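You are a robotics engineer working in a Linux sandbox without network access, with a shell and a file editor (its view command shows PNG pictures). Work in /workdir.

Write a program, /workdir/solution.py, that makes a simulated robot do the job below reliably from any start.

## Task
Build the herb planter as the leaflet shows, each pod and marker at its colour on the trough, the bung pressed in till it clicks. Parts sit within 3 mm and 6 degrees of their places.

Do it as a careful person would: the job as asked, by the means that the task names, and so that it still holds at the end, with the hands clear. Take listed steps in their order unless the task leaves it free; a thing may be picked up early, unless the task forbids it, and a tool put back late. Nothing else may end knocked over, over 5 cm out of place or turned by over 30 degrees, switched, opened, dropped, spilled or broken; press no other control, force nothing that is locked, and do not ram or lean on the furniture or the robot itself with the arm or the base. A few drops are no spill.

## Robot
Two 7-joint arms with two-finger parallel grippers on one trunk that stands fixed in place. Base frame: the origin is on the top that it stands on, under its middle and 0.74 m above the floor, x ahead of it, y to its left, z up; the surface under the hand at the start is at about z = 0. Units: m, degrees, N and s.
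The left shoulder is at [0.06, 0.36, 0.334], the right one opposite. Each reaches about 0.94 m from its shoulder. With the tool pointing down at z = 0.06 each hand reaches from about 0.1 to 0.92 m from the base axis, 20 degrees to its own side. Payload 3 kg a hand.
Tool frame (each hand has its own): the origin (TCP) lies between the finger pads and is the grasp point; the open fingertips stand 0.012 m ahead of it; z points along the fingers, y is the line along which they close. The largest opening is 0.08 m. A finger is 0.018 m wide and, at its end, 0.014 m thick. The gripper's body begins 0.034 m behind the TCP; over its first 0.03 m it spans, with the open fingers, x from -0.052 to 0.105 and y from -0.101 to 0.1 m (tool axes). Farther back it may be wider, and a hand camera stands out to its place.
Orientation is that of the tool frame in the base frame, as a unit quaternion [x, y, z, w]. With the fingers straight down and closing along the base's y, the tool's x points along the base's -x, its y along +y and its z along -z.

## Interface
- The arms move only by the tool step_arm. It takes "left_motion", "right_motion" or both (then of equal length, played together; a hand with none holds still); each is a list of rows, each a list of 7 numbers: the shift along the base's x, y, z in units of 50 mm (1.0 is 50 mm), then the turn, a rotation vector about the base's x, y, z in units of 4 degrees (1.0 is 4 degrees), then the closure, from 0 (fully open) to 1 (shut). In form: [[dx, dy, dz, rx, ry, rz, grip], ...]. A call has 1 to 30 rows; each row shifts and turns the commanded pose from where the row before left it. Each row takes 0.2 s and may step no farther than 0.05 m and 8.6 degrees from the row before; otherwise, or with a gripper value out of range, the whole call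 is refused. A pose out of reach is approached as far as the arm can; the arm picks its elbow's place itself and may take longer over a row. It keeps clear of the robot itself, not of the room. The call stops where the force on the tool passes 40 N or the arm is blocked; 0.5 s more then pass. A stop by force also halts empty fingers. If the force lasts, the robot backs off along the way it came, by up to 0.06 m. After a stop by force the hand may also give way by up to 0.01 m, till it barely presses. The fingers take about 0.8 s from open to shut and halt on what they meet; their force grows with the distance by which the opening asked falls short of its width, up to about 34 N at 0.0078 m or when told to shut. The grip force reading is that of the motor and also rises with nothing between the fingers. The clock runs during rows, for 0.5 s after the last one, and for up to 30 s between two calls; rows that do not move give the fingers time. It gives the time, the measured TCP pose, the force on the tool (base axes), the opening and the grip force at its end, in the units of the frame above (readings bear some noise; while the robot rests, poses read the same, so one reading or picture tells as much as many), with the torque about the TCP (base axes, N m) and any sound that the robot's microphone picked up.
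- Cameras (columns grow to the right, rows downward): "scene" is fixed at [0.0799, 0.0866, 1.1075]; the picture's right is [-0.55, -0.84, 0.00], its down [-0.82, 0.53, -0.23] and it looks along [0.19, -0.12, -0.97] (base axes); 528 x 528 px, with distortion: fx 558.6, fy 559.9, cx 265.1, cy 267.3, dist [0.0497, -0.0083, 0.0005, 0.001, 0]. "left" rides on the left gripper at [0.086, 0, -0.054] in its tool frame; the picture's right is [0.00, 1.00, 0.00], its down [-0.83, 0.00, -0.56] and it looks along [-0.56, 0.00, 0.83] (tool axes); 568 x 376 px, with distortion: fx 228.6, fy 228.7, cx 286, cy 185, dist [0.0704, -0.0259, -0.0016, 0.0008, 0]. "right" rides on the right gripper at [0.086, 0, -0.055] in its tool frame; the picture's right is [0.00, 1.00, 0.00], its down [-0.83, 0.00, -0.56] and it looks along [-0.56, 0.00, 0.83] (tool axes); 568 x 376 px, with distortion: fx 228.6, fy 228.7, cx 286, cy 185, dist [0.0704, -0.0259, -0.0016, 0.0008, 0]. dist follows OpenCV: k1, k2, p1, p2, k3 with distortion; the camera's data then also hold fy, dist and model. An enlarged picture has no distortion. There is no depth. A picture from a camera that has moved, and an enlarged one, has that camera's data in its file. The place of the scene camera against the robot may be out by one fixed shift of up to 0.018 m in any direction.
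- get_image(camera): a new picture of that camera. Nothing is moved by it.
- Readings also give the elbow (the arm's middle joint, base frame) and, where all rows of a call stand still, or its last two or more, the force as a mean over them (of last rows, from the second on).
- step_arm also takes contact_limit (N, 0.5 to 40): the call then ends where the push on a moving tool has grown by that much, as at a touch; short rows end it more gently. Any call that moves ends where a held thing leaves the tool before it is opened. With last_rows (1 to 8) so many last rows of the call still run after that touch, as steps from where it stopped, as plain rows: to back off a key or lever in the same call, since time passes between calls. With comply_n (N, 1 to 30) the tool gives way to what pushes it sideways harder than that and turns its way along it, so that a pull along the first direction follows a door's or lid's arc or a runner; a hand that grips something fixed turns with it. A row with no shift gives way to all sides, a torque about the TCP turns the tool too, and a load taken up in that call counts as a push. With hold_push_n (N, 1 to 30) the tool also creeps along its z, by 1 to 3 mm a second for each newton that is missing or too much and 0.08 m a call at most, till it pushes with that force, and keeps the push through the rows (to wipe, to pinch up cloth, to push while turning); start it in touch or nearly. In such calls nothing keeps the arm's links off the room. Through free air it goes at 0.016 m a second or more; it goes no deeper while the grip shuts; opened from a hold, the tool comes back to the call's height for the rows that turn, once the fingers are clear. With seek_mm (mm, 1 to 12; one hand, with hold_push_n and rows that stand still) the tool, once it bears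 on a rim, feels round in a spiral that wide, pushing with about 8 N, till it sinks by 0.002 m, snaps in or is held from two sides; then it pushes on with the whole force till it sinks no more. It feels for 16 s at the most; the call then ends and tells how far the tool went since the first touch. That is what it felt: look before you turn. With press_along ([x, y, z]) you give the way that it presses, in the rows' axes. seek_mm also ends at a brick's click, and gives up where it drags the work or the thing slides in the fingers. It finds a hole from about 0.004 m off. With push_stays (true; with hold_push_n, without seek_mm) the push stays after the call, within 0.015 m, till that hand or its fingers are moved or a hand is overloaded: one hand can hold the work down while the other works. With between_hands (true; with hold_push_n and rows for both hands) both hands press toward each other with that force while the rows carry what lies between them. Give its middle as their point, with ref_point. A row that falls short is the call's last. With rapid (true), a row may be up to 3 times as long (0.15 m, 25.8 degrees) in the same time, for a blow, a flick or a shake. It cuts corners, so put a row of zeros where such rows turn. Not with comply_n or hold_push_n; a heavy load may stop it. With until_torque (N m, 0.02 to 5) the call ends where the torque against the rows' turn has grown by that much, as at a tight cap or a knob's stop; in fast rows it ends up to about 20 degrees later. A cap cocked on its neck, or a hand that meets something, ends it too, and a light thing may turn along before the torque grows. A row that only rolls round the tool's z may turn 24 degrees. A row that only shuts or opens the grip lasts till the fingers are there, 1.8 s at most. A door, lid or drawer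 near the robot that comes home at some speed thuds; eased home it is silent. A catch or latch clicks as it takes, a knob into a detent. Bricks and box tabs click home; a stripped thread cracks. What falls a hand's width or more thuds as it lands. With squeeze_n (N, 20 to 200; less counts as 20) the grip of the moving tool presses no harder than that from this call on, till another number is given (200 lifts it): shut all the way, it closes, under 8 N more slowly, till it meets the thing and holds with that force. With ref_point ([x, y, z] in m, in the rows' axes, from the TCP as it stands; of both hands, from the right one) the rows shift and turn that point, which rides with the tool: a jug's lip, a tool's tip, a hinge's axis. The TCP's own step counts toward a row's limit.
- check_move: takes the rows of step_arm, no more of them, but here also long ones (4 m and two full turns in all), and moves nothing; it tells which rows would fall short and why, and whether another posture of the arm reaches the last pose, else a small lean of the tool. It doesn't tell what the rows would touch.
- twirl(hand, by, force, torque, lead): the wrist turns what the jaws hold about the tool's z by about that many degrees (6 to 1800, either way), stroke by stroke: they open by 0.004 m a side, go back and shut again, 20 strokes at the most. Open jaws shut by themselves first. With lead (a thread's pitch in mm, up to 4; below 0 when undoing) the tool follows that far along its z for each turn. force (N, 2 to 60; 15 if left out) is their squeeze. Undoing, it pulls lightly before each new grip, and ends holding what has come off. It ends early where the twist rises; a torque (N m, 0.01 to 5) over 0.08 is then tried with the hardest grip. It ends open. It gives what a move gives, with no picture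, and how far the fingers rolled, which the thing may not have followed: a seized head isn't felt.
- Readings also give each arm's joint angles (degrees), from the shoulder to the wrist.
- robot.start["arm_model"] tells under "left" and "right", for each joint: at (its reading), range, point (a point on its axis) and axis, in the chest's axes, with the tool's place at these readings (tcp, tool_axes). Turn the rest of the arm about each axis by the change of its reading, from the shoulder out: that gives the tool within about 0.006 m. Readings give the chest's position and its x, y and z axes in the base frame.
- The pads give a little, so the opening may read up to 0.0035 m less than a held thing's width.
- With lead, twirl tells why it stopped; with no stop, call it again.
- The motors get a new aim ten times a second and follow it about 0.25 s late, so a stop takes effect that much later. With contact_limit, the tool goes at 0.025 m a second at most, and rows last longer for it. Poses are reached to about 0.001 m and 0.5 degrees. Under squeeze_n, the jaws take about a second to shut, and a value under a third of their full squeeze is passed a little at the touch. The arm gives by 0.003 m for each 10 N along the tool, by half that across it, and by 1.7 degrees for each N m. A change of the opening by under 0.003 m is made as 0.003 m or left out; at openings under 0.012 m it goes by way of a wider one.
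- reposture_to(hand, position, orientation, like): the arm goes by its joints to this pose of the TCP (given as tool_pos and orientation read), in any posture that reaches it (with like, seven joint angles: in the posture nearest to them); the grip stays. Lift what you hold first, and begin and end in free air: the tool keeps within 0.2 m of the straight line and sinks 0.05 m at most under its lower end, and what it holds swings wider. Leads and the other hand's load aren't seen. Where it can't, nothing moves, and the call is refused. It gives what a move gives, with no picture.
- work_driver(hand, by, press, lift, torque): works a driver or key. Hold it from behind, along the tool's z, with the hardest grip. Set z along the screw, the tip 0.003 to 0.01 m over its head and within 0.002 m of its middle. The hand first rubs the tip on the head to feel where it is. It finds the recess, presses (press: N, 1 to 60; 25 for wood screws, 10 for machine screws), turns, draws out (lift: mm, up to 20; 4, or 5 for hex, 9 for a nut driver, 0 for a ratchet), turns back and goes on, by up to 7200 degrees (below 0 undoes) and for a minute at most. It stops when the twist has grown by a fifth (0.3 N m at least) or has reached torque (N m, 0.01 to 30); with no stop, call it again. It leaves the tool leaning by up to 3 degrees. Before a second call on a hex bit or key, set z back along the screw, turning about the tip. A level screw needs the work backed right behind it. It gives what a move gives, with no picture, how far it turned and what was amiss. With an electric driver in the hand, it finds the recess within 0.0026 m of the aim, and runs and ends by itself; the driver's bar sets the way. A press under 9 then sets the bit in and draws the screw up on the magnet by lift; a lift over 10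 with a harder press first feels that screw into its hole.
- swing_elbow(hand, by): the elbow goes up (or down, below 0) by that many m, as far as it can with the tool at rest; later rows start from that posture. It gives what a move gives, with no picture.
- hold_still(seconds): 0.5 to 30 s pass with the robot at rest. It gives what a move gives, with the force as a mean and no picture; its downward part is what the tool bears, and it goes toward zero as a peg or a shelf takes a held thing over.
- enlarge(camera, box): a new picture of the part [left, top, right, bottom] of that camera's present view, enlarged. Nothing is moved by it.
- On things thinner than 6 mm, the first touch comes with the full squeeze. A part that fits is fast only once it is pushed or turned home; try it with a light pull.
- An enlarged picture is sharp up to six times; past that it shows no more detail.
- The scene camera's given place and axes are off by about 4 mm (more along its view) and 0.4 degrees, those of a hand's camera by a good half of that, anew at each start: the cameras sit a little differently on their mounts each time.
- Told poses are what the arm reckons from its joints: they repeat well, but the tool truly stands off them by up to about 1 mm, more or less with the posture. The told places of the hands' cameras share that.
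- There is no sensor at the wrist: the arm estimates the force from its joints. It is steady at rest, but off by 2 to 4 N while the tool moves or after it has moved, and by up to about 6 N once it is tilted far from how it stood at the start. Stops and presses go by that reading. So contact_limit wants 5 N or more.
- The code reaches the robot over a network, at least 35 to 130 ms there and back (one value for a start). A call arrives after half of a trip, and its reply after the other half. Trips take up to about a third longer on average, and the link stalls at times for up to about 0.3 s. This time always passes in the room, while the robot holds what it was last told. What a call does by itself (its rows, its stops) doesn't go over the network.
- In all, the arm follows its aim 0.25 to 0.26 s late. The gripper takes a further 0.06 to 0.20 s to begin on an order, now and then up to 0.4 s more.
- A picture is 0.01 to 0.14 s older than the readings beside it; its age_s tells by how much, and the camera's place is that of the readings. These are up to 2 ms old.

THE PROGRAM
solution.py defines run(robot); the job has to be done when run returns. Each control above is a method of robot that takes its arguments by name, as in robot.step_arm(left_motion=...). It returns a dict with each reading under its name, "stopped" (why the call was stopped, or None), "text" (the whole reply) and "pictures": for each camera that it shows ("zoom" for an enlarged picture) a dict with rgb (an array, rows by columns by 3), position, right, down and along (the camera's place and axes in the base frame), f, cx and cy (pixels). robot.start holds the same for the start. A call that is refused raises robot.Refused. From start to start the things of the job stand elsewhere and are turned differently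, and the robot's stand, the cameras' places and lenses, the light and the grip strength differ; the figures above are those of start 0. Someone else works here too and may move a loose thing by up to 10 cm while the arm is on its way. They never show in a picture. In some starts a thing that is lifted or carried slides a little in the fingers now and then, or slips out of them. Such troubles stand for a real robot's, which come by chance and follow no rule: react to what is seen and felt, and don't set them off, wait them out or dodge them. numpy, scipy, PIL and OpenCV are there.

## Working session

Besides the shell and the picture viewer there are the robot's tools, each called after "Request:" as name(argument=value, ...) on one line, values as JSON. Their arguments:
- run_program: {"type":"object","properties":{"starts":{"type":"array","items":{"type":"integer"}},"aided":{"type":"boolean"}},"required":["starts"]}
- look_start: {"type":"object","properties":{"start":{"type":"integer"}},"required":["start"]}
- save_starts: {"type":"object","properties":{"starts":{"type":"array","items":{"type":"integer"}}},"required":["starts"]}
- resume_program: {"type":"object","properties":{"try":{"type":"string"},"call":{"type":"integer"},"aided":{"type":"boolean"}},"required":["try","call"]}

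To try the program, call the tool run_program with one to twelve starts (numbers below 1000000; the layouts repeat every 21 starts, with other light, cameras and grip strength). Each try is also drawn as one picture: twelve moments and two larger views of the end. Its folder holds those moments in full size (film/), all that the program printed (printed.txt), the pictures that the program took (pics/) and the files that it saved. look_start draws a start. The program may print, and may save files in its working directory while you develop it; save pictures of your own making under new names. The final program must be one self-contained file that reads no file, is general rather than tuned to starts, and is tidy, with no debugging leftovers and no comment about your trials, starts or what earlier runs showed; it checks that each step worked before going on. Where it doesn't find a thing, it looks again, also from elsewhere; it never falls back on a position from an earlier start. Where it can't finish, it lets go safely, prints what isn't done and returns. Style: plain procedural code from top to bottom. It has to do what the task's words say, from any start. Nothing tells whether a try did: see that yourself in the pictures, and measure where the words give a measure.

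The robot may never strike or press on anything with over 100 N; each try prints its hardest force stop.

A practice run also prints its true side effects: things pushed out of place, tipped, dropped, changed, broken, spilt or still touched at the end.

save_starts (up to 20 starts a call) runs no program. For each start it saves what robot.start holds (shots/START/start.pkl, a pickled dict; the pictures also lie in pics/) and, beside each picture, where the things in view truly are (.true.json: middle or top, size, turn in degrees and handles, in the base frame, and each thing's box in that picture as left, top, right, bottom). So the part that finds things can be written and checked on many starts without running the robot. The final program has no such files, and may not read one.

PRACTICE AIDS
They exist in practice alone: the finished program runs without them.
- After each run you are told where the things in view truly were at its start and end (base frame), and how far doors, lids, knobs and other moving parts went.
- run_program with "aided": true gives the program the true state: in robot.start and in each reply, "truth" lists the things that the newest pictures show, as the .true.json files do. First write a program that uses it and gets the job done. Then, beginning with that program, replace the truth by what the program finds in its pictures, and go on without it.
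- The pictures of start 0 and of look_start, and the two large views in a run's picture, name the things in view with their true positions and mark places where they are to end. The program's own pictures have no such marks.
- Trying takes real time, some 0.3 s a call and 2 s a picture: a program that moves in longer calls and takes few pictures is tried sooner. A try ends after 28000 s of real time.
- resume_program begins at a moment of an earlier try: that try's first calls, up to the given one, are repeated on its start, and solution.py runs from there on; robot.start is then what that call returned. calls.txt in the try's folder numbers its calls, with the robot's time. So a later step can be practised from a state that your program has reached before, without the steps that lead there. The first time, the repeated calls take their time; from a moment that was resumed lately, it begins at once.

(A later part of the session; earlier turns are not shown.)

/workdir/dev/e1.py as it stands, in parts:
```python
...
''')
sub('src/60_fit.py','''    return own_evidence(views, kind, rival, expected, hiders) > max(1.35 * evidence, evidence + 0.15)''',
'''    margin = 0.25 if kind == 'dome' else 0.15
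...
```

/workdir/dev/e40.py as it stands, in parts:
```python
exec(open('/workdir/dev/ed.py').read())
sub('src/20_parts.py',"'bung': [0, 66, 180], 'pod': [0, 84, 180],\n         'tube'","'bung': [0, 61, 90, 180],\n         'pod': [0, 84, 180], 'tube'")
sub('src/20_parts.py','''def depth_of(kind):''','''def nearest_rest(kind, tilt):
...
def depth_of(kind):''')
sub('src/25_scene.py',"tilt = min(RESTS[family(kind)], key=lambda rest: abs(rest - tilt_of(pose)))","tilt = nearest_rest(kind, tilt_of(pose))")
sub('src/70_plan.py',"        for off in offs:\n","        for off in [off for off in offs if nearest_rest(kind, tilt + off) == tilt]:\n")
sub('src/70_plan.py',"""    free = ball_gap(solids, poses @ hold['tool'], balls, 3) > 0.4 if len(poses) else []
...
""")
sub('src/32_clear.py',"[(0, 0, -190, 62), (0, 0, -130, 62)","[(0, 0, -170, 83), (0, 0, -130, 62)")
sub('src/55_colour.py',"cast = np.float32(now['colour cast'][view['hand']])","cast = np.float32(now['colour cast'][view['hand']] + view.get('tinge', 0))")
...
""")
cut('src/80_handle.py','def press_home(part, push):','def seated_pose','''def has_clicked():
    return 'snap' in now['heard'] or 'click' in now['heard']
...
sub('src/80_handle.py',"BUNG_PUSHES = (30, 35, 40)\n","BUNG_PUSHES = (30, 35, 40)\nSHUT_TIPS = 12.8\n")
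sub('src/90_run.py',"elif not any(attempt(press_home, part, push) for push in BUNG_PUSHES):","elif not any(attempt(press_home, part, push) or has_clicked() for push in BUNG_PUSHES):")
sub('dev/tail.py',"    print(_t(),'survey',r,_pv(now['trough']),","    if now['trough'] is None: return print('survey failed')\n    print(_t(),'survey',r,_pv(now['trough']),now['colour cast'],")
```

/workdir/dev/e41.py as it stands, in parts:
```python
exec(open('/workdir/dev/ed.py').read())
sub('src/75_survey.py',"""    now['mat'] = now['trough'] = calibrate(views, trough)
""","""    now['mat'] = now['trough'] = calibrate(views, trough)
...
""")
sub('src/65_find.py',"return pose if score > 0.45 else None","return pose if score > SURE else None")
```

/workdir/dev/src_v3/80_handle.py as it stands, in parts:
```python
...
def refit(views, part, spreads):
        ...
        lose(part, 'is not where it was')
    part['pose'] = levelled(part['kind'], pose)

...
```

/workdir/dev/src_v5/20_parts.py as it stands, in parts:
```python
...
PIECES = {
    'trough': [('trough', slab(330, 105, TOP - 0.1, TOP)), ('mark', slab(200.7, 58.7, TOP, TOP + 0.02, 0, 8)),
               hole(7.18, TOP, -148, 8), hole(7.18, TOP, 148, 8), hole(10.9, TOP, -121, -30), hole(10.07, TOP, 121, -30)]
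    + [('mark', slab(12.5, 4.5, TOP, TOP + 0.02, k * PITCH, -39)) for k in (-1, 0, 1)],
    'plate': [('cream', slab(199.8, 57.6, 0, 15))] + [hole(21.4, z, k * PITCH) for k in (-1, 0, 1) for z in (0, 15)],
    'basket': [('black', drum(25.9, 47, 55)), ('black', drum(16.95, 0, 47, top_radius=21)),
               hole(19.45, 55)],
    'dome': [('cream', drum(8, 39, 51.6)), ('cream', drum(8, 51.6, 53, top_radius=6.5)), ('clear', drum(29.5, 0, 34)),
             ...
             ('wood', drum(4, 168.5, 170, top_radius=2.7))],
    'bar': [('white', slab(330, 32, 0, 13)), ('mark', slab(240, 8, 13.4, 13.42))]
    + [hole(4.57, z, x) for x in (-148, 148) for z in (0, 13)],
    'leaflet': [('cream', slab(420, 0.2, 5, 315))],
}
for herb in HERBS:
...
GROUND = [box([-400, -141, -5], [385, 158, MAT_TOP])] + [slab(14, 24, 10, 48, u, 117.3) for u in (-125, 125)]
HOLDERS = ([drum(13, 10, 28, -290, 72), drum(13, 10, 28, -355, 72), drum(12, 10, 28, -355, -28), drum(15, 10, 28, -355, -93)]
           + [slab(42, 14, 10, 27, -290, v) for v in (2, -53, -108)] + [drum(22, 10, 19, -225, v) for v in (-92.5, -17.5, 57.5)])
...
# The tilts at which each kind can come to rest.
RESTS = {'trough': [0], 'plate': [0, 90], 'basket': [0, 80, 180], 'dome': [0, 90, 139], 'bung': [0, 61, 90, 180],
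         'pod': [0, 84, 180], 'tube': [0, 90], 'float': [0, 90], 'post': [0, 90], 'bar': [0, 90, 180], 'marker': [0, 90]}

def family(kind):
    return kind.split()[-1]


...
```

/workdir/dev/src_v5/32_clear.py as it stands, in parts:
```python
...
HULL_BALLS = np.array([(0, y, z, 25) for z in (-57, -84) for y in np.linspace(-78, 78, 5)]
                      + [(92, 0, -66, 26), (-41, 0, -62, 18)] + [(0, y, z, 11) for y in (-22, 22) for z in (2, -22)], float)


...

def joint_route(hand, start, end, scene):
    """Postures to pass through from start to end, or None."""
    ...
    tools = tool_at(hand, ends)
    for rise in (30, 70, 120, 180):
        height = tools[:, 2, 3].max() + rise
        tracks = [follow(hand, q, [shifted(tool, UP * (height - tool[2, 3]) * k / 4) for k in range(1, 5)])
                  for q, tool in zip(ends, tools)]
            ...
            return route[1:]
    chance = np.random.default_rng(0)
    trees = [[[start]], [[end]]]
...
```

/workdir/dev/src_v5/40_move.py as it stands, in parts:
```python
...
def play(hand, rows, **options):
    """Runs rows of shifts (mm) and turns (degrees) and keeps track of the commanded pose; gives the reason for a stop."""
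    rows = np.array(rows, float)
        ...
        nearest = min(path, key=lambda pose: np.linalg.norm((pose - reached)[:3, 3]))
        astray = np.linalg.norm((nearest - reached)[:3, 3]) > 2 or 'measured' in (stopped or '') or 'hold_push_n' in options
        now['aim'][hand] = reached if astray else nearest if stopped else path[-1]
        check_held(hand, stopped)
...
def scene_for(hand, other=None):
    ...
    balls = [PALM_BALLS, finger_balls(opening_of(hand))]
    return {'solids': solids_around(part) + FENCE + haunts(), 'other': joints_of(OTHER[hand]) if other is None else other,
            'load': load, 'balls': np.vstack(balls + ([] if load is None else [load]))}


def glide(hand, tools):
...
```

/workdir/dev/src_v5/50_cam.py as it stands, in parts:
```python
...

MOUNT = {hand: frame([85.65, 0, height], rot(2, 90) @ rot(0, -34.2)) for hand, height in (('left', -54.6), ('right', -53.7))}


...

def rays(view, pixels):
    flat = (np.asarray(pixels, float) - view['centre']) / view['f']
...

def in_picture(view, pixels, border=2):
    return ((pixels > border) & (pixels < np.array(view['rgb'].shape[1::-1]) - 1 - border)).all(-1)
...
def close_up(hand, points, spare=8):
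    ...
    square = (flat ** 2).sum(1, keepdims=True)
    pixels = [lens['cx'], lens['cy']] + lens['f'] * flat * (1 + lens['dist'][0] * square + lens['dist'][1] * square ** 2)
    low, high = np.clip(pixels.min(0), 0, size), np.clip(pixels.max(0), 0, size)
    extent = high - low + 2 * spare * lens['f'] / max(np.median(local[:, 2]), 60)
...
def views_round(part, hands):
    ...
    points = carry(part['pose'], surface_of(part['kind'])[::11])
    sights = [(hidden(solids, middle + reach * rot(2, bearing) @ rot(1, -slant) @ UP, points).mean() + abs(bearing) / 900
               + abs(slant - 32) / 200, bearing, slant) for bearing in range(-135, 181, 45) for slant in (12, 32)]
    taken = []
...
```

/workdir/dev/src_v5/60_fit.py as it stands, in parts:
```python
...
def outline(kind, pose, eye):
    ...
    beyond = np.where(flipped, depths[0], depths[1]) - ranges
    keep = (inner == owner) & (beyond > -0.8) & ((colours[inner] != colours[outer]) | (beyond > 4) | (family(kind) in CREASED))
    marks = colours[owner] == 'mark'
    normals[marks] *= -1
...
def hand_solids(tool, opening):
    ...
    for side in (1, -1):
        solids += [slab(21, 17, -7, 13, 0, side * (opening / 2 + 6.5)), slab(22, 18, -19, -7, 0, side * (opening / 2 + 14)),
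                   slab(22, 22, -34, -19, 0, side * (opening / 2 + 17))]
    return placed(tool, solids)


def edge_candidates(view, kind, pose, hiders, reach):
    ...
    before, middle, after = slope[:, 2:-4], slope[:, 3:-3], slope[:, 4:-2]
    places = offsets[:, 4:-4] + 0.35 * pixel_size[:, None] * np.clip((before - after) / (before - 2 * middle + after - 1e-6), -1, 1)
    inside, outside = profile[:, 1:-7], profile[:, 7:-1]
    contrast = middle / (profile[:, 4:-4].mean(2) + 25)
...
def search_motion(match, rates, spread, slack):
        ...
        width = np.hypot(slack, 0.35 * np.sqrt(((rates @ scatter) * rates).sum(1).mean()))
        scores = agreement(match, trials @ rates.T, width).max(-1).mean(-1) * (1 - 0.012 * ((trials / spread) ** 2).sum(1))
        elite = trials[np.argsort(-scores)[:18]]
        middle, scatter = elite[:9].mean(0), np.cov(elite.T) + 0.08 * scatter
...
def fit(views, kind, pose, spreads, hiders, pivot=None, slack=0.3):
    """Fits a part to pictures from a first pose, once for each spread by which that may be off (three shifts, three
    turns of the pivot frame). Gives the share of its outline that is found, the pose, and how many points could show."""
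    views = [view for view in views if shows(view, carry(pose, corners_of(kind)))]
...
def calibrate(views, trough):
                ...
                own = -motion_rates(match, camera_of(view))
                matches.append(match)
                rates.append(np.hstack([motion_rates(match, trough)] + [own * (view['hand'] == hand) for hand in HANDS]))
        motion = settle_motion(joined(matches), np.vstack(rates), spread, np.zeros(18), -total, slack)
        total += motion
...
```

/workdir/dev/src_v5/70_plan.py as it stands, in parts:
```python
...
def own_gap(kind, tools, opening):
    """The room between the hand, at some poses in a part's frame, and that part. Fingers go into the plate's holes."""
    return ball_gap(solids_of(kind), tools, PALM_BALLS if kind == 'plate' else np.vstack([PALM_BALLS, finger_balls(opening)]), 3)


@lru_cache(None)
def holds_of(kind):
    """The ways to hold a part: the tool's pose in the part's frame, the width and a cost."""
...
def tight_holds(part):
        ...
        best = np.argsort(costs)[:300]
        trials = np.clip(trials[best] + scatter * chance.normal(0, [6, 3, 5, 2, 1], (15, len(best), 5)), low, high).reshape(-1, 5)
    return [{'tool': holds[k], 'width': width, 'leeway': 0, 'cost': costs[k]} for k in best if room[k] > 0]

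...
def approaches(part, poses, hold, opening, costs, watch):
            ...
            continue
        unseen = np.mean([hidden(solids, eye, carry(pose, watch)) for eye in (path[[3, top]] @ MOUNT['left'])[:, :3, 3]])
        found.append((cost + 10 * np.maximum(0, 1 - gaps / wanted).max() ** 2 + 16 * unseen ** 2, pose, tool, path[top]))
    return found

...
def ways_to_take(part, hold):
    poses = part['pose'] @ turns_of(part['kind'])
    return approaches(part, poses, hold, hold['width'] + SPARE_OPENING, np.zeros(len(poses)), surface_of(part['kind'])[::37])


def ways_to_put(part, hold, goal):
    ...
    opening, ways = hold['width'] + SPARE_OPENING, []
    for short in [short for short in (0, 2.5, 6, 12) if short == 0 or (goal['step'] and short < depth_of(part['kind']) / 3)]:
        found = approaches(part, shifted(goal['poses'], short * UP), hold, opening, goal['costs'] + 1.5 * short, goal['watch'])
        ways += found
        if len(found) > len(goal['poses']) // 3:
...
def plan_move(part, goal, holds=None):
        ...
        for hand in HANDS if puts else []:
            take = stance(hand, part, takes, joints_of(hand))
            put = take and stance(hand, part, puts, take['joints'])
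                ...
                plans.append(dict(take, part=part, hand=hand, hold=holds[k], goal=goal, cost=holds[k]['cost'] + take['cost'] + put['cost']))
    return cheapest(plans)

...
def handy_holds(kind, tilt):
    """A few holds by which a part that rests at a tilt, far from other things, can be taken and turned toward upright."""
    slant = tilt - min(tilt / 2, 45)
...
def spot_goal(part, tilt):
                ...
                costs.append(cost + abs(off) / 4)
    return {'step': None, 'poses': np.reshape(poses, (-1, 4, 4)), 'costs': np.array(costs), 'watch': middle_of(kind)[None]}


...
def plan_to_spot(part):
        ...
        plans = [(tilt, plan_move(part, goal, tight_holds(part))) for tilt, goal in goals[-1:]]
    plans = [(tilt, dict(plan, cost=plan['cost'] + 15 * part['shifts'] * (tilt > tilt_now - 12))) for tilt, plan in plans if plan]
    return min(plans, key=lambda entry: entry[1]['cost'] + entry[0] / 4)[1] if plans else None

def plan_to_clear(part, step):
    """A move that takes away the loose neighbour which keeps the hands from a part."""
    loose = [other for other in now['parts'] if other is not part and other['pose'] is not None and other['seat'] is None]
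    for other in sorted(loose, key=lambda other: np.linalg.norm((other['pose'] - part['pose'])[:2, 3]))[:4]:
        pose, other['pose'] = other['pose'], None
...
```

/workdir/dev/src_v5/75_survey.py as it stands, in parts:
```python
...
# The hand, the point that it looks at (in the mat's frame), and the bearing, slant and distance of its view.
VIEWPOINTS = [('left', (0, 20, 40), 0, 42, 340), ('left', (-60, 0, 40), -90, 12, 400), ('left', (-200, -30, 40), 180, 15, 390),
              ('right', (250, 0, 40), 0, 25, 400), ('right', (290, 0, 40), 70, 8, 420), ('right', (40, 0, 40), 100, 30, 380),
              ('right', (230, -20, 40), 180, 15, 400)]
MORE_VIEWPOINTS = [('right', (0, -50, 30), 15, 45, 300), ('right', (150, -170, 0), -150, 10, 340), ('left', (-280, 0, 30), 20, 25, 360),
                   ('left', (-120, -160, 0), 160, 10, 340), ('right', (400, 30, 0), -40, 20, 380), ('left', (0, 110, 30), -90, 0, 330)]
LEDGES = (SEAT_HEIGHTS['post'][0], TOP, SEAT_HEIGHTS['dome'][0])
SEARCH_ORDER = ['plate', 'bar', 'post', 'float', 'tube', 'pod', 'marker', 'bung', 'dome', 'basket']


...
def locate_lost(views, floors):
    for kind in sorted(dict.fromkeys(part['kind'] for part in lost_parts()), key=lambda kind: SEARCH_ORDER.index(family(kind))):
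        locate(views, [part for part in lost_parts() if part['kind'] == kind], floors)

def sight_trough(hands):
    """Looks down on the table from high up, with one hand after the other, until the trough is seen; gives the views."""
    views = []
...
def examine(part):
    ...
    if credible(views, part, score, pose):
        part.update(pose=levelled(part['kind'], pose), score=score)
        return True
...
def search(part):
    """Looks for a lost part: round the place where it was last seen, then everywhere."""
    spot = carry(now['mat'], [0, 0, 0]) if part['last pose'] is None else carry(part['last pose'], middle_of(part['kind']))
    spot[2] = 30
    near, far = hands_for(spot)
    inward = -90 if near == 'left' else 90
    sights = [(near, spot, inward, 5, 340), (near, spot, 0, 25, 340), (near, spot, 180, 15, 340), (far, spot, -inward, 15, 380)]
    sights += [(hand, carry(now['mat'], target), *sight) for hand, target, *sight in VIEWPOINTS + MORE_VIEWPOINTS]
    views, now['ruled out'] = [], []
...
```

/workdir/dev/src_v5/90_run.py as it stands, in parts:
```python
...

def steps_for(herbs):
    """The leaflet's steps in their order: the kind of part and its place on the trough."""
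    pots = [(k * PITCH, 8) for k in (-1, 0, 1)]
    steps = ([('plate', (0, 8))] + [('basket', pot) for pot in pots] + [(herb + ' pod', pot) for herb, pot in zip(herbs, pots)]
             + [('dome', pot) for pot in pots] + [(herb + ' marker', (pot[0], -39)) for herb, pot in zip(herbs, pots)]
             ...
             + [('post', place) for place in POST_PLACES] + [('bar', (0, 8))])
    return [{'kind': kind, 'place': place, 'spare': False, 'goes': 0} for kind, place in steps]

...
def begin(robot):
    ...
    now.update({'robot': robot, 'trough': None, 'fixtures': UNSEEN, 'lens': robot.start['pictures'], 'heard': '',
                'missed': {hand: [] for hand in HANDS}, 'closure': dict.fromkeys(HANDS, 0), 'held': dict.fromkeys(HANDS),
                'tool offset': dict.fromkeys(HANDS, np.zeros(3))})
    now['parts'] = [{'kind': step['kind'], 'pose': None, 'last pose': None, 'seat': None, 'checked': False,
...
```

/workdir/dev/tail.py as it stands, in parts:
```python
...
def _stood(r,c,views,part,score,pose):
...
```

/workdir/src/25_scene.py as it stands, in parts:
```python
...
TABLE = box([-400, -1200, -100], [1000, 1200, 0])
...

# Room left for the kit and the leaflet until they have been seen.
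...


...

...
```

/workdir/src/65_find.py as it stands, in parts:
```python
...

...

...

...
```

```bash
cd /workdir; cat > dev/tidy1.py <<'P'
exec(open('dev/ed.py').read())
cut('src/50_cam.py','def rays(','def in_picture','')
f='src/20_parts.py'
sub(f,"    'leaflet': [('cream', slab(420, 0.2, 5, 315))],\n","")
cut(f,"    'trough': [('trough'","    'plate':","""    'trough': [('trough', slab(330, 105, TOP - 0.1, TOP)), ('mark', slab(200.7, 58.7, TOP, TOP + 0.02, 0, 8)),
               hole(7.18, TOP, -148, 8), hole(7.18, TOP, 148, 8),
               hole(10.9, TOP, -121, -30), hole(10.07, TOP, 121, -30),
               *[('mark', slab(12.5, 4.5, TOP, TOP + 0.02, k * PITCH, -39)) for k in (-1, 0, 1)]],
""")
cut(f,"    'bar': [('white'","}\n","""    'bar': [('white', slab(330, 32, 0, 13)), ('mark', slab(240, 8, 13.4, 13.42)),
            *[hole(4.57, z, x) for x in (-148, 148) for z in (0, 13)]],
""")
sub(f,"('black', drum(16.95, 0, 47, top_radius=21)),\n               hole(19.45, 55)],","('black', drum(16.95, 0, 47, top_radius=21)), hole(19.45, 55)],")
cut(f,"HOLDERS = (","HOLDER_PLACES","""HOLDERS = [drum(13, 10, 28, -290, 72), drum(13, 10, 28, -355, 72),
           drum(12, 10, 28, -355, -28), drum(15, 10, 28, -355, -93),
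           *[slab(42, 14, 10, 27, -290, v) for v in (2, -53, -108)],
           *[drum(22, 10, 19, -225, v) for v in (-92.5, -17.5, 57.5)]]
""")
cut(f,"RESTS = {","\n\ndef family","""RESTS = {'plate': [0, 90], 'basket': [0, 80, 180], 'pod': [0, 84, 180], 'dome': [0, 90, 139], 'marker': [0, 90],
         'bung': [0, 61, 90, 180], 'tube': [0, 90], 'float': [0, 90], 'post': [0, 90], 'bar': [0, 90, 180]}
""")
f='src/25_scene.py'
cut(f,"FENCE =","\n\nclass","""FENCE = [box([100, -700, 0], [700, 500, 76]), box([790, -1200, 0], [1300, 1200, 1500]),
         box([-400, -1200, 920], [1300, 1200, 1500])]

# Room left for the kit and the leaflet until they have been seen. The leaflet is always the last of the fixtures.
UNSEEN = [box([140, -600, 0], [520, 400, 110]), box([320, 80, 0], [460, 400, 185]),
          box([520, -450, 0], [800, 300, 200]), box([570, -450, 0], [800, 300, 320])]
""")
sub(f,"for part in lost_parts() if part['last pose'] is not None]","for part in lost_parts()\n              if part['last pose'] is not None]")
f='src/32_clear.py'
sub(f," + [(0, y, z, 11) for y","\n                      + [(0, y, z, 11) for y")
sub(f,"""    for rise in (30, 70, 120, 180):
        height = tools[:, 2, 3].max() + rise
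""","""    for height in tools[:, 2, 3].max() + np.array([30, 70, 120, 180]):
""")
cut(f,"    chance = np.random.default_rng(0)",None,"""    return random_route(hand, start, end, scene, margin)
""")
sub(f,"def joint_route(","""def random_route(hand, start, end, scene, margin):
    \"\"\"A route that is found by growing random trees of postures from both of its ends, or None.\"\"\"
    chance = np.random.default_rng(0)
    trees = [[[start]], [[end]]]
    for count in range(300):
        tree, far_tree = trees[count % 2], trees[1 - count % 2]
        aim = start + chance.random() * (end - start) + chance.normal(0, 15 + count / 6, 7)
        aim = np.clip(aim, JOINT_LOW + 8, JOINT_HIGH - 8)
        branch = min(tree, key=lambda path: np.abs(path[-1] - aim).sum())
        if tool_at(hand, aim)[2, 3] > 700 or not line_is_free(hand, branch[-1], aim, scene, margin):
            continue
        tree.append(branch + [aim])
        for path in sorted(far_tree, key=lambda path: np.abs(path[-1] - aim).sum())[:3]:
            if line_is_free(hand, aim, path[-1], scene, margin):
                route = tree[-1] + path[::-1]
                return (route if count % 2 == 0 else route[::-1])[1:]
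    return None


def joint_route(""")
f='src/40_move.py'
sub(f,"Runs rows of shifts (mm) and turns (degrees) and keeps track of the commanded pose; gives the reason for a stop.","Runs rows of shifts and turns and keeps track of the commanded pose; gives the reason for a stop.")
sub(f,"""        astray = np.linalg.norm((nearest - reached)[:3, 3]) > 2 or 'measured' in (stopped or '') or 'hold_push_n' in options
""","""        gave_way = 'measured' in (stopped or '') or 'hold_push_n' in options
        astray = gave_way or np.linalg.norm((nearest - reached)[:3, 3]) > 2
""")
sub(f,""" 'other': joints_of(OTHER[hand]) if other is None else other,
            'load': load, 'balls': np.vstack(balls + ([] if load is None else [load]))}""",""" 'load': load,
            'other': joints_of(OTHER[hand]) if other is None else other,
            'balls': np.vstack(balls + ([] if load is None else [load]))}""")
f='src/50_cam.py'
sub(f,"rot(0, -34.2)) for hand","rot(0, -34.2))\n         for hand")
sub(f,"""    pixels = [lens['cx'], lens['cy']] + lens['f'] * flat * (1 + lens['dist'][0] * square + lens['dist'][1] * square ** 2)
""","""    swell = 1 + lens['dist'][0] * square + lens['dist'][1] * square ** 2
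    pixels = [lens['cx'], lens['cy']] + lens['f'] * flat * swell
""")
sub(f,""".mean() + abs(bearing) / 900
               + abs(slant - 32) / 200, bearing, slant) for bearing""",""".mean()
               + abs(bearing) / 900 + abs(slant - 32) / 200, bearing, slant)
              for bearing""")
f='src/60_fit.py'
sub(f,"""    keep = (inner == owner) & (beyond > -0.8) & ((colours[inner] != colours[outer]) | (beyond > 4) | (family(kind) in CREASED))
""","""    distinct = (colours[inner] != colours[outer]) | (beyond > 4) | (family(kind) in CREASED)
    keep = (inner == owner) & (beyond > -0.8) & distinct
""")
cut(f,"        solids += [slab(21, 17","    return placed(tool","""        solids += [slab(21, 17, -7, 13, 0, side * (opening / 2 + 6.5)),
                   slab(22, 18, -19, -7, 0, side * (opening / 2 + 14)),
                   slab(22, 22, -34, -19, 0, side * (opening / 2 + 17))]
""")
sub(f,"""    places = offsets[:, 4:-4] + 0.35 * pixel_size[:, None] * np.clip((before - after) / (before - 2 * middle + after - 1e-6), -1, 1)
""","""    peak = np.clip((before - after) / (before - 2 * middle + after - 1e-6), -1, 1)
    places = offsets[:, 4:-4] + 0.35 * pixel_size[:, None] * peak
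""")
sub(f,"""        scores = agreement(match, trials @ rates.T, width).max(-1).mean(-1) * (1 - 0.012 * ((trials / spread) ** 2).sum(1))
""","""        prior = 1 - 0.012 * ((trials / spread) ** 2).sum(1)
        scores = agreement(match, trials @ rates.T, width).max(-1).mean(-1) * prior
""")
sub(f,"Gives the share of its outline that is found, the pose, and how many points could show.","Gives the share of its outline that is found, the pose, and how many points show.")
sub(f,"""                matches.append(match)
                rates.append(np.hstack([motion_rates(match, trough)] + [own * (view['hand'] == hand) for hand in HANDS]))
""","""                mounts = [own * (view['hand'] == hand) for hand in HANDS]
                matches.append(match)
                rates.append(np.hstack([motion_rates(match, trough)] + mounts))
""")
f='src/65_find.py'
cut(f,"    colours = [colour for colour, _ in PIECES[kind] if colour not in","\n\ndef colour_volume","""    faint = ('mark',) if kind == 'bar' else ('mark', 'clear', 'glass', 'white')
    return list(dict.fromkeys(colour for colour, _ in PIECES[kind] if colour not in faint))
""")
sub(f,"""            sums[level] += cv2.warpPerspective(layers, plane, size, flags=cv2.INTER_LINEAR | cv2.WARP_INVERSE_MAP) * ahead[..., None]
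""","""            warped = cv2.warpPerspective(layers, plane, size, flags=cv2.INTER_LINEAR | cv2.WARP_INVERSE_MAP)
            sums[level] += warped * ahead[..., None]
""")
sub(f,"if colour in some], cloud) for some","if colour in some], cloud)\n             for some")
sub(f,"The best of some guesses, with a share for each tilt and none twice. Those that cut into known things count less.","The best of some guesses, none twice and with a share for each tilt. One that cuts into a thing counts less.")
sub(f,"""                around = carry(pose, outer)
                shares = [volume_at(volume, seeds[:, None] + points).mean(1) for volume, points in (
                    (telling, carry(pose, key)), (whole, carry(pose, inner)), (whole, around[around[:, 2] > floor - 5]))]
""","""                around = carry(pose, outer)
                around = around[around[:, 2] > floor - 5]
                shares = [volume_at(volume, seeds[:, None] + points).mean(1) for volume, points in
                          ((telling, carry(pose, key)), (whole, carry(pose, inner)), (whole, around))]
""")
sub(f,"Prefers a pose in which a part rests on its floor, and square if it nearly is, unless the pictures speak against it.","Prefers a pose in which a part rests on its floor, and square if it nearly is, as far as the pictures allow.")
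sub(f," < 15 for other, middle in now['ruled out'])"," < 15\n               for other, middle in now['ruled out'])")
sub(f,"""    tried = [rated(views, parts[0], guess) for _, _, guess in guesses(views, kind, floors, 2 + 4 * len(parts) + len(now['ruled out']))]
""","""    count = 2 + 4 * len(parts) + len(now['ruled out'])
    tried = [rated(views, parts[0], guess) for _, _, guess in guesses(views, kind, floors, count)]
""")
sub(f,"parts.pop(0).update(pose=levelled(kind, pose), score=score)","parts.pop(0)['pose'] = levelled(kind, pose)")
sub(f,"""    matches, fits = [], []
""","""    matches, fits, spreads = [], [], [[14, 9, 1, 0.2, 0.2, 3], [4, 4, 1, 0.2, 0.2, 1]]
""")
sub(f,"pose, [[14, 9, 1, 0.2, 0.2, 3], [4, 4, 1, 0.2, 0.2, 1]], riders","pose, spreads, riders")
sub(f,"for view in views]) for warmth in (-1, 0, 1, 2)])","for view in views])\n                           for warmth in (-1, 0, 1, 2)])")
f='src/70_plan.py'
sub(f,"""    return ball_gap(solids_of(kind), tools, PALM_BALLS if kind == 'plate' else np.vstack([PALM_BALLS, finger_balls(opening)]), 3)
""","""    balls = PALM_BALLS if kind == 'plate' else np.vstack([PALM_BALLS, finger_balls(opening)])
    return ball_gap(solids_of(kind), tools, balls, 3)
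""")
sub(f,"""        trials = np.clip(trials[best] + scatter * chance.normal(0, [6, 3, 5, 2, 1], (15, len(best), 5)), low, high).reshape(-1, 5)
""","""        changes = scatter * chance.normal(0, [6, 3, 5, 2, 1], (15, len(best), 5))
        trials = np.clip(trials[best] + changes, low, high).reshape(-1, 5)
""")
cut(f,"        unseen = np.mean(","    return found","""        eyes = (path[[3, top]] @ MOUNT['left'])[:, :3, 3]
        unseen = np.mean([hidden(solids, eye, carry(pose, watch)) for eye in eyes])
        cramped = np.maximum(0, 1 - gaps / wanted).max()
        found.append((cost + 10 * cramped ** 2 + 16 * unseen ** 2, pose, tool, path[top]))
""")
sub(f,"""    poses = part['pose'] @ turns_of(part['kind'])
    return approaches(part, poses, hold, hold['width'] + SPARE_OPENING, np.zeros(len(poses)), surface_of(part['kind'])[::37])
""","""    poses, watch = part['pose'] @ turns_of(part['kind']), surface_of(part['kind'])[::37]
    return approaches(part, poses, hold, hold['width'] + SPARE_OPENING, np.zeros(len(poses)), watch)
""")
cut(f,"    for short in [short for short in (0, 2.5","        ways += found","""    shorts = [short for short in (0, 2.5, 6, 12) if short < depth_of(part['kind']) / 3] if goal['step'] else [0]
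    for short in shorts:
        poses = shifted(goal['poses'], short * UP)
        found = approaches(part, poses, hold, opening, goal['costs'] + 1.5 * short, goal['watch'])
""")
cut(f,"            take = stance(hand, part, takes","    return cheapest(plans)","""            taking = stance(hand, part, takes, joints_of(hand))
            putting = taking and stance(hand, part, puts, taking['joints'])
            if putting:
                cost = holds[k]['cost'] + taking['cost'] + putting['cost']
                plans.append(dict(taking, part=part, hand=hand, hold=holds[k], goal=goal, cost=cost))
""")
sub(f,"A few holds by which a part that rests at a tilt, far from other things, can be taken and turned toward upright.","A few holds by which a part that rests alone at a tilt can be taken and turned toward upright.")
sub(f,"'costs': np.array(costs), 'watch': middle_of(kind)[None]}","'costs': np.array(costs),\n            'watch': middle_of(kind)[None]}")
sub(f,"(tilt > tilt_now - 12))) for tilt, plan in plans if plan]","(tilt > tilt_now - 12)))\n             for tilt, plan in plans if plan]")
sub(f,"    loose = [other for other in now['parts'] if other is not part and","    loose = [other for other in now['parts']\n             if other is not part and")
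f='src/75_survey.py'
cut(f,"VIEWPOINTS = [","LEDGES","""VIEWPOINTS = [('left', (0, 20, 40), 0, 42, 340), ('left', (-60, 0, 40), -90, 12, 400),
              ('left', (-200, -30, 40), 180, 15, 390), ('right', (250, 0, 40), 0, 25, 400),
              ('right', (290, 0, 40), 70, 8, 420), ('right', (40, 0, 40), 100, 30, 380),
              ('right', (230, -20, 40), 180, 15, 400)]
MORE_VIEWPOINTS = [('right', (0, -50, 30), 15, 45, 300), ('right', (150, -170, 0), -150, 10, 340),
                   ('left', (-280, 0, 30), 20, 25, 360), ('left', (-120, -160, 0), 160, 10, 340),
                   ('right', (400, 30, 0), -40, 20, 380), ('left', (0, 110, 30), -90, 0, 330)]
""")
sub(f,"""    for kind in sorted(dict.fromkeys(part['kind'] for part in lost_parts()), key=lambda kind: SEARCH_ORDER.index(family(kind))):
""","""    kinds = dict.fromkeys(part['kind'] for part in lost_parts())
    for kind in sorted(kinds, key=lambda kind: SEARCH_ORDER.index(family(kind))):
""")
sub(f,"Looks down on the table from high up, with one hand after the other, until the trough is seen; gives the views.","Looks down from high up, with one hand after the other, until the trough is seen; gives the views and it.")
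sub(f,"part.update(pose=levelled(part['kind'], pose), score=score)","part['pose'] = levelled(part['kind'], pose)")
sub(f,"""    spot = carry(now['mat'], [0, 0, 0]) if part['last pose'] is None else carry(part['last pose'], middle_of(part['kind']))
""","""    last = part['last pose']
    spot = carry(now['mat'], [0, 0, 0]) if last is None else carry(last, middle_of(part['kind']))
""")
sub(f,"(near, spot, 180, 15, 340), (far,","(near, spot, 180, 15, 340),\n              (far,")
f='src/80_handle.py'
sub(f,"tool, 0.15) for drop in (1, 6, 12)])","tool, 0.15)\n                               for drop in (1, 6, 12)])")
sub(f,"""            views.append(close_up(hand, carry(pose, [(x, y, depth + z) for x in (-30, 30) for y in (-30, 30) for z in (0, 20)])))
""","""            mouth = [(x, y, depth + z) for x in (-30, 30) for y in (-30, 30) for z in (0, 20)]
            views.append(close_up(hand, carry(pose, mouth)))
""")
sub(f,"""    chosen = next(filter(None, (stance(hand, part, ways_to_put(part, hold, goal), joints_of(hand)) for hold in holds)), None)
""","""    stances = (stance(hand, part, ways_to_put(part, hold, goal), joints_of(hand)) for hold in holds)
    chosen = next(filter(None, stances), None)
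""")
sub(f,"""    chosen = cheapest(dict(option, hand=hand) for hand in HANDS for option in [stance(hand, part, ways, joints_of(hand))] if option)
""","""    stances = {hand: stance(hand, part, ways, joints_of(hand)) for hand in HANDS}
    chosen = cheapest(dict(option, hand=hand) for hand, option in stances.items() if option)
""")
f='src/90_run.py'
cut(f,"    steps = ([('plate'","    return [{'kind'","""    steps = [('plate', (0, 8)),
             *[('basket', pot) for pot in pots],
             *[(herb + ' pod', pot) for herb, pot in zip(herbs, pots)],
             *[('dome', pot) for pot in pots],
             *[(herb + ' marker', (pot[0], -39)) for herb, pot in zip(herbs, pots)],
             ('bung', (-121, -30)), ('tube', (121, -30)), ('float', (121, -30)),
             *[('post', place) for place in POST_PLACES],
             ('bar', (0, 8))]
""")
sub(f,"""'closure': dict.fromkeys(HANDS, 0), 'held': dict.fromkeys(HANDS),
                'tool offset'""","""'closure': dict.fromkeys(HANDS, 0),
                'held': dict.fromkeys(HANDS), 'tool offset'""")
# dev tail: keep scores for logging
f='dev/tail.py'
sub(f,"_wrap('search',","""def _cred(r,c,views,part,score,pose):
    if r: part['score']=score
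_wrap('credible',after=_cred)
_wrap('search',""")
P
cp -r src dev/src_v6; python3 dev/tidy1.py && dev/build.sh && python3 dev/lint.py; grep -n '.\{121,\}' src/*.py; grep -n "score'\]" dev/tail.py | wc -l
```

```text
2308 lines
unused function run
['s pose with its middle over a spot and its lowest point at the spot', 'joint angles', 'orientation', 'left the tool', 'has slipped out of the fingers', 'measured', 'down', 'along', 'position', 'zoom', 'tinge', 'cholesky', 's pose together with how each hand', 's pose in the part', 'the trough is nowhere to be seen', 'is not where it was', 'the trough was not where it had been', 'has been set down as it was held', 'snap', 'click', 'the bung cannot be reached', 'the bung has not clicked home', 'does not show at its seat', 'cannot be taken as it seems to lie', 'does not go home']
over120 0 over130 0 (120, 1738)
5
```

```bash
cd /workdir; export OMP_NUM_THREADS=1 OPENBLAS_NUM_THREADS=1; dev/build.sh; python3 dev/lint.py | tail -1
cat > dev/eq.py <<'P'
import glob,numpy as np,pickle
def load(d):
    g={}
    for f in sorted(glob.glob(d+'/*.py')): exec(compile(open(f).read(),f,'exec'),g)
    return g
a,b=load('dev/src_v6'),load('src')
def same(x,y): return pickle.dumps(repr(x))==pickle.dumps(repr(y))
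for k in b:
    if k.isupper() and k in a and not same(a[k],b[k]):
        if isinstance(b[k],dict): print(k,'differs in',[n for n in set(a[k])|set(b[k]) if not same(a[k].get(n),b[k].get(n))])
        else: print(k,'differs')
print('steps',same(a['steps_for'](a['HERBS']),b['steps_for'](b['HERBS'])))
kinds=[k for k in b['PIECES']]
print('colours',all(a['telling_colours'](k)==b['telling_colours'](k) for k in kinds))
print('holds',all(same(a['holds_of'](k),b['holds_of'](k)) for k in kinds if k!='trough'))
P
python3 dev/eq.py; diff <(cat dev/src_v6/32_clear.py) src/32_clear.py | head -70; dev/build.sh dev/tail.py
```

```text
2308 lines
over120 0 over130 0 (120, 1738)
PIECES differs in ['leaflet']
RESTS differs in ['trough']
steps True
colours True
holds True
26c26,27
<                       + [(92, 0, -66, 26), (-41, 0, -62, 18)] + [(0, y, z, 11) for y in (-22, 22) for z in (2, -22)], float)
---
>                       + [(92, 0, -66, 26), (-41, 0, -62, 18)]
>                       + [(0, y, z, 11) for y in (-22, 22) for z in (2, -22)], float)
95a97,115
> def random_route(hand, start, end, scene, margin):
>     """A route that is found by growing random trees of postures from both of its ends, or None."""
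>     chance = np.random.default_rng(0)
>     trees = [[[start]], [[end]]]
>     for count in range(300):
>         tree, far_tree = trees[count % 2], trees[1 - count % 2]
>         aim = start + chance.random() * (end - start) + chance.normal(0, 15 + count / 6, 7)
>         aim = np.clip(aim, JOINT_LOW + 8, JOINT_HIGH - 8)
>         branch = min(tree, key=lambda path: np.abs(path[-1] - aim).sum())
>         if tool_at(hand, aim)[2, 3] > 700 or not line_is_free(hand, branch[-1], aim, scene, margin):
>             continue
>         tree.append(branch + [aim])
>         for path in sorted(far_tree, key=lambda path: np.abs(path[-1] - aim).sum())[:3]:
>             if line_is_free(hand, aim, path[-1], scene, margin):
>                 route = tree[-1] + path[::-1]
>                 return (route if count % 2 == 0 else route[::-1])[1:]
>     return None
> 
> 
105,106c125
<     for rise in (30, 70, 120, 180):
<         height = tools[:, 2, 3].max() + rise
---
>     for height in tools[:, 2, 3].max() + np.array([30, 70, 120, 180]):
119,133c138
<     chance = np.random.default_rng(0)
<     trees = [[[start]], [[end]]]
<     for attempt in range(300):
<         tree, far_tree = trees[attempt % 2], trees[1 - attempt % 2]
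<         aim = start + chance.random() * (end - start) + chance.normal(0, 15 + attempt / 6, 7)
<         aim = np.clip(aim, JOINT_LOW + 8, JOINT_HIGH - 8)
<         branch = min(tree, key=lambda path: np.abs(path[-1] - aim).sum())
<         if tool_at(hand, aim)[2, 3] > 700 or not line_is_free(hand, branch[-1], aim, scene, margin):
<             continue
<         tree.append(branch + [aim])
<         for path in sorted(far_tree, key=lambda path: np.abs(path[-1] - aim).sum())[:3]:
<             if line_is_free(hand, aim, path[-1], scene, margin):
<                 route = tree[-1] + path[::-1]
<                 return (route if attempt % 2 == 0 else route[::-1])[1:]
<     return None
---
>     return random_route(hand, start, end, scene, margin)
2394 lines
```

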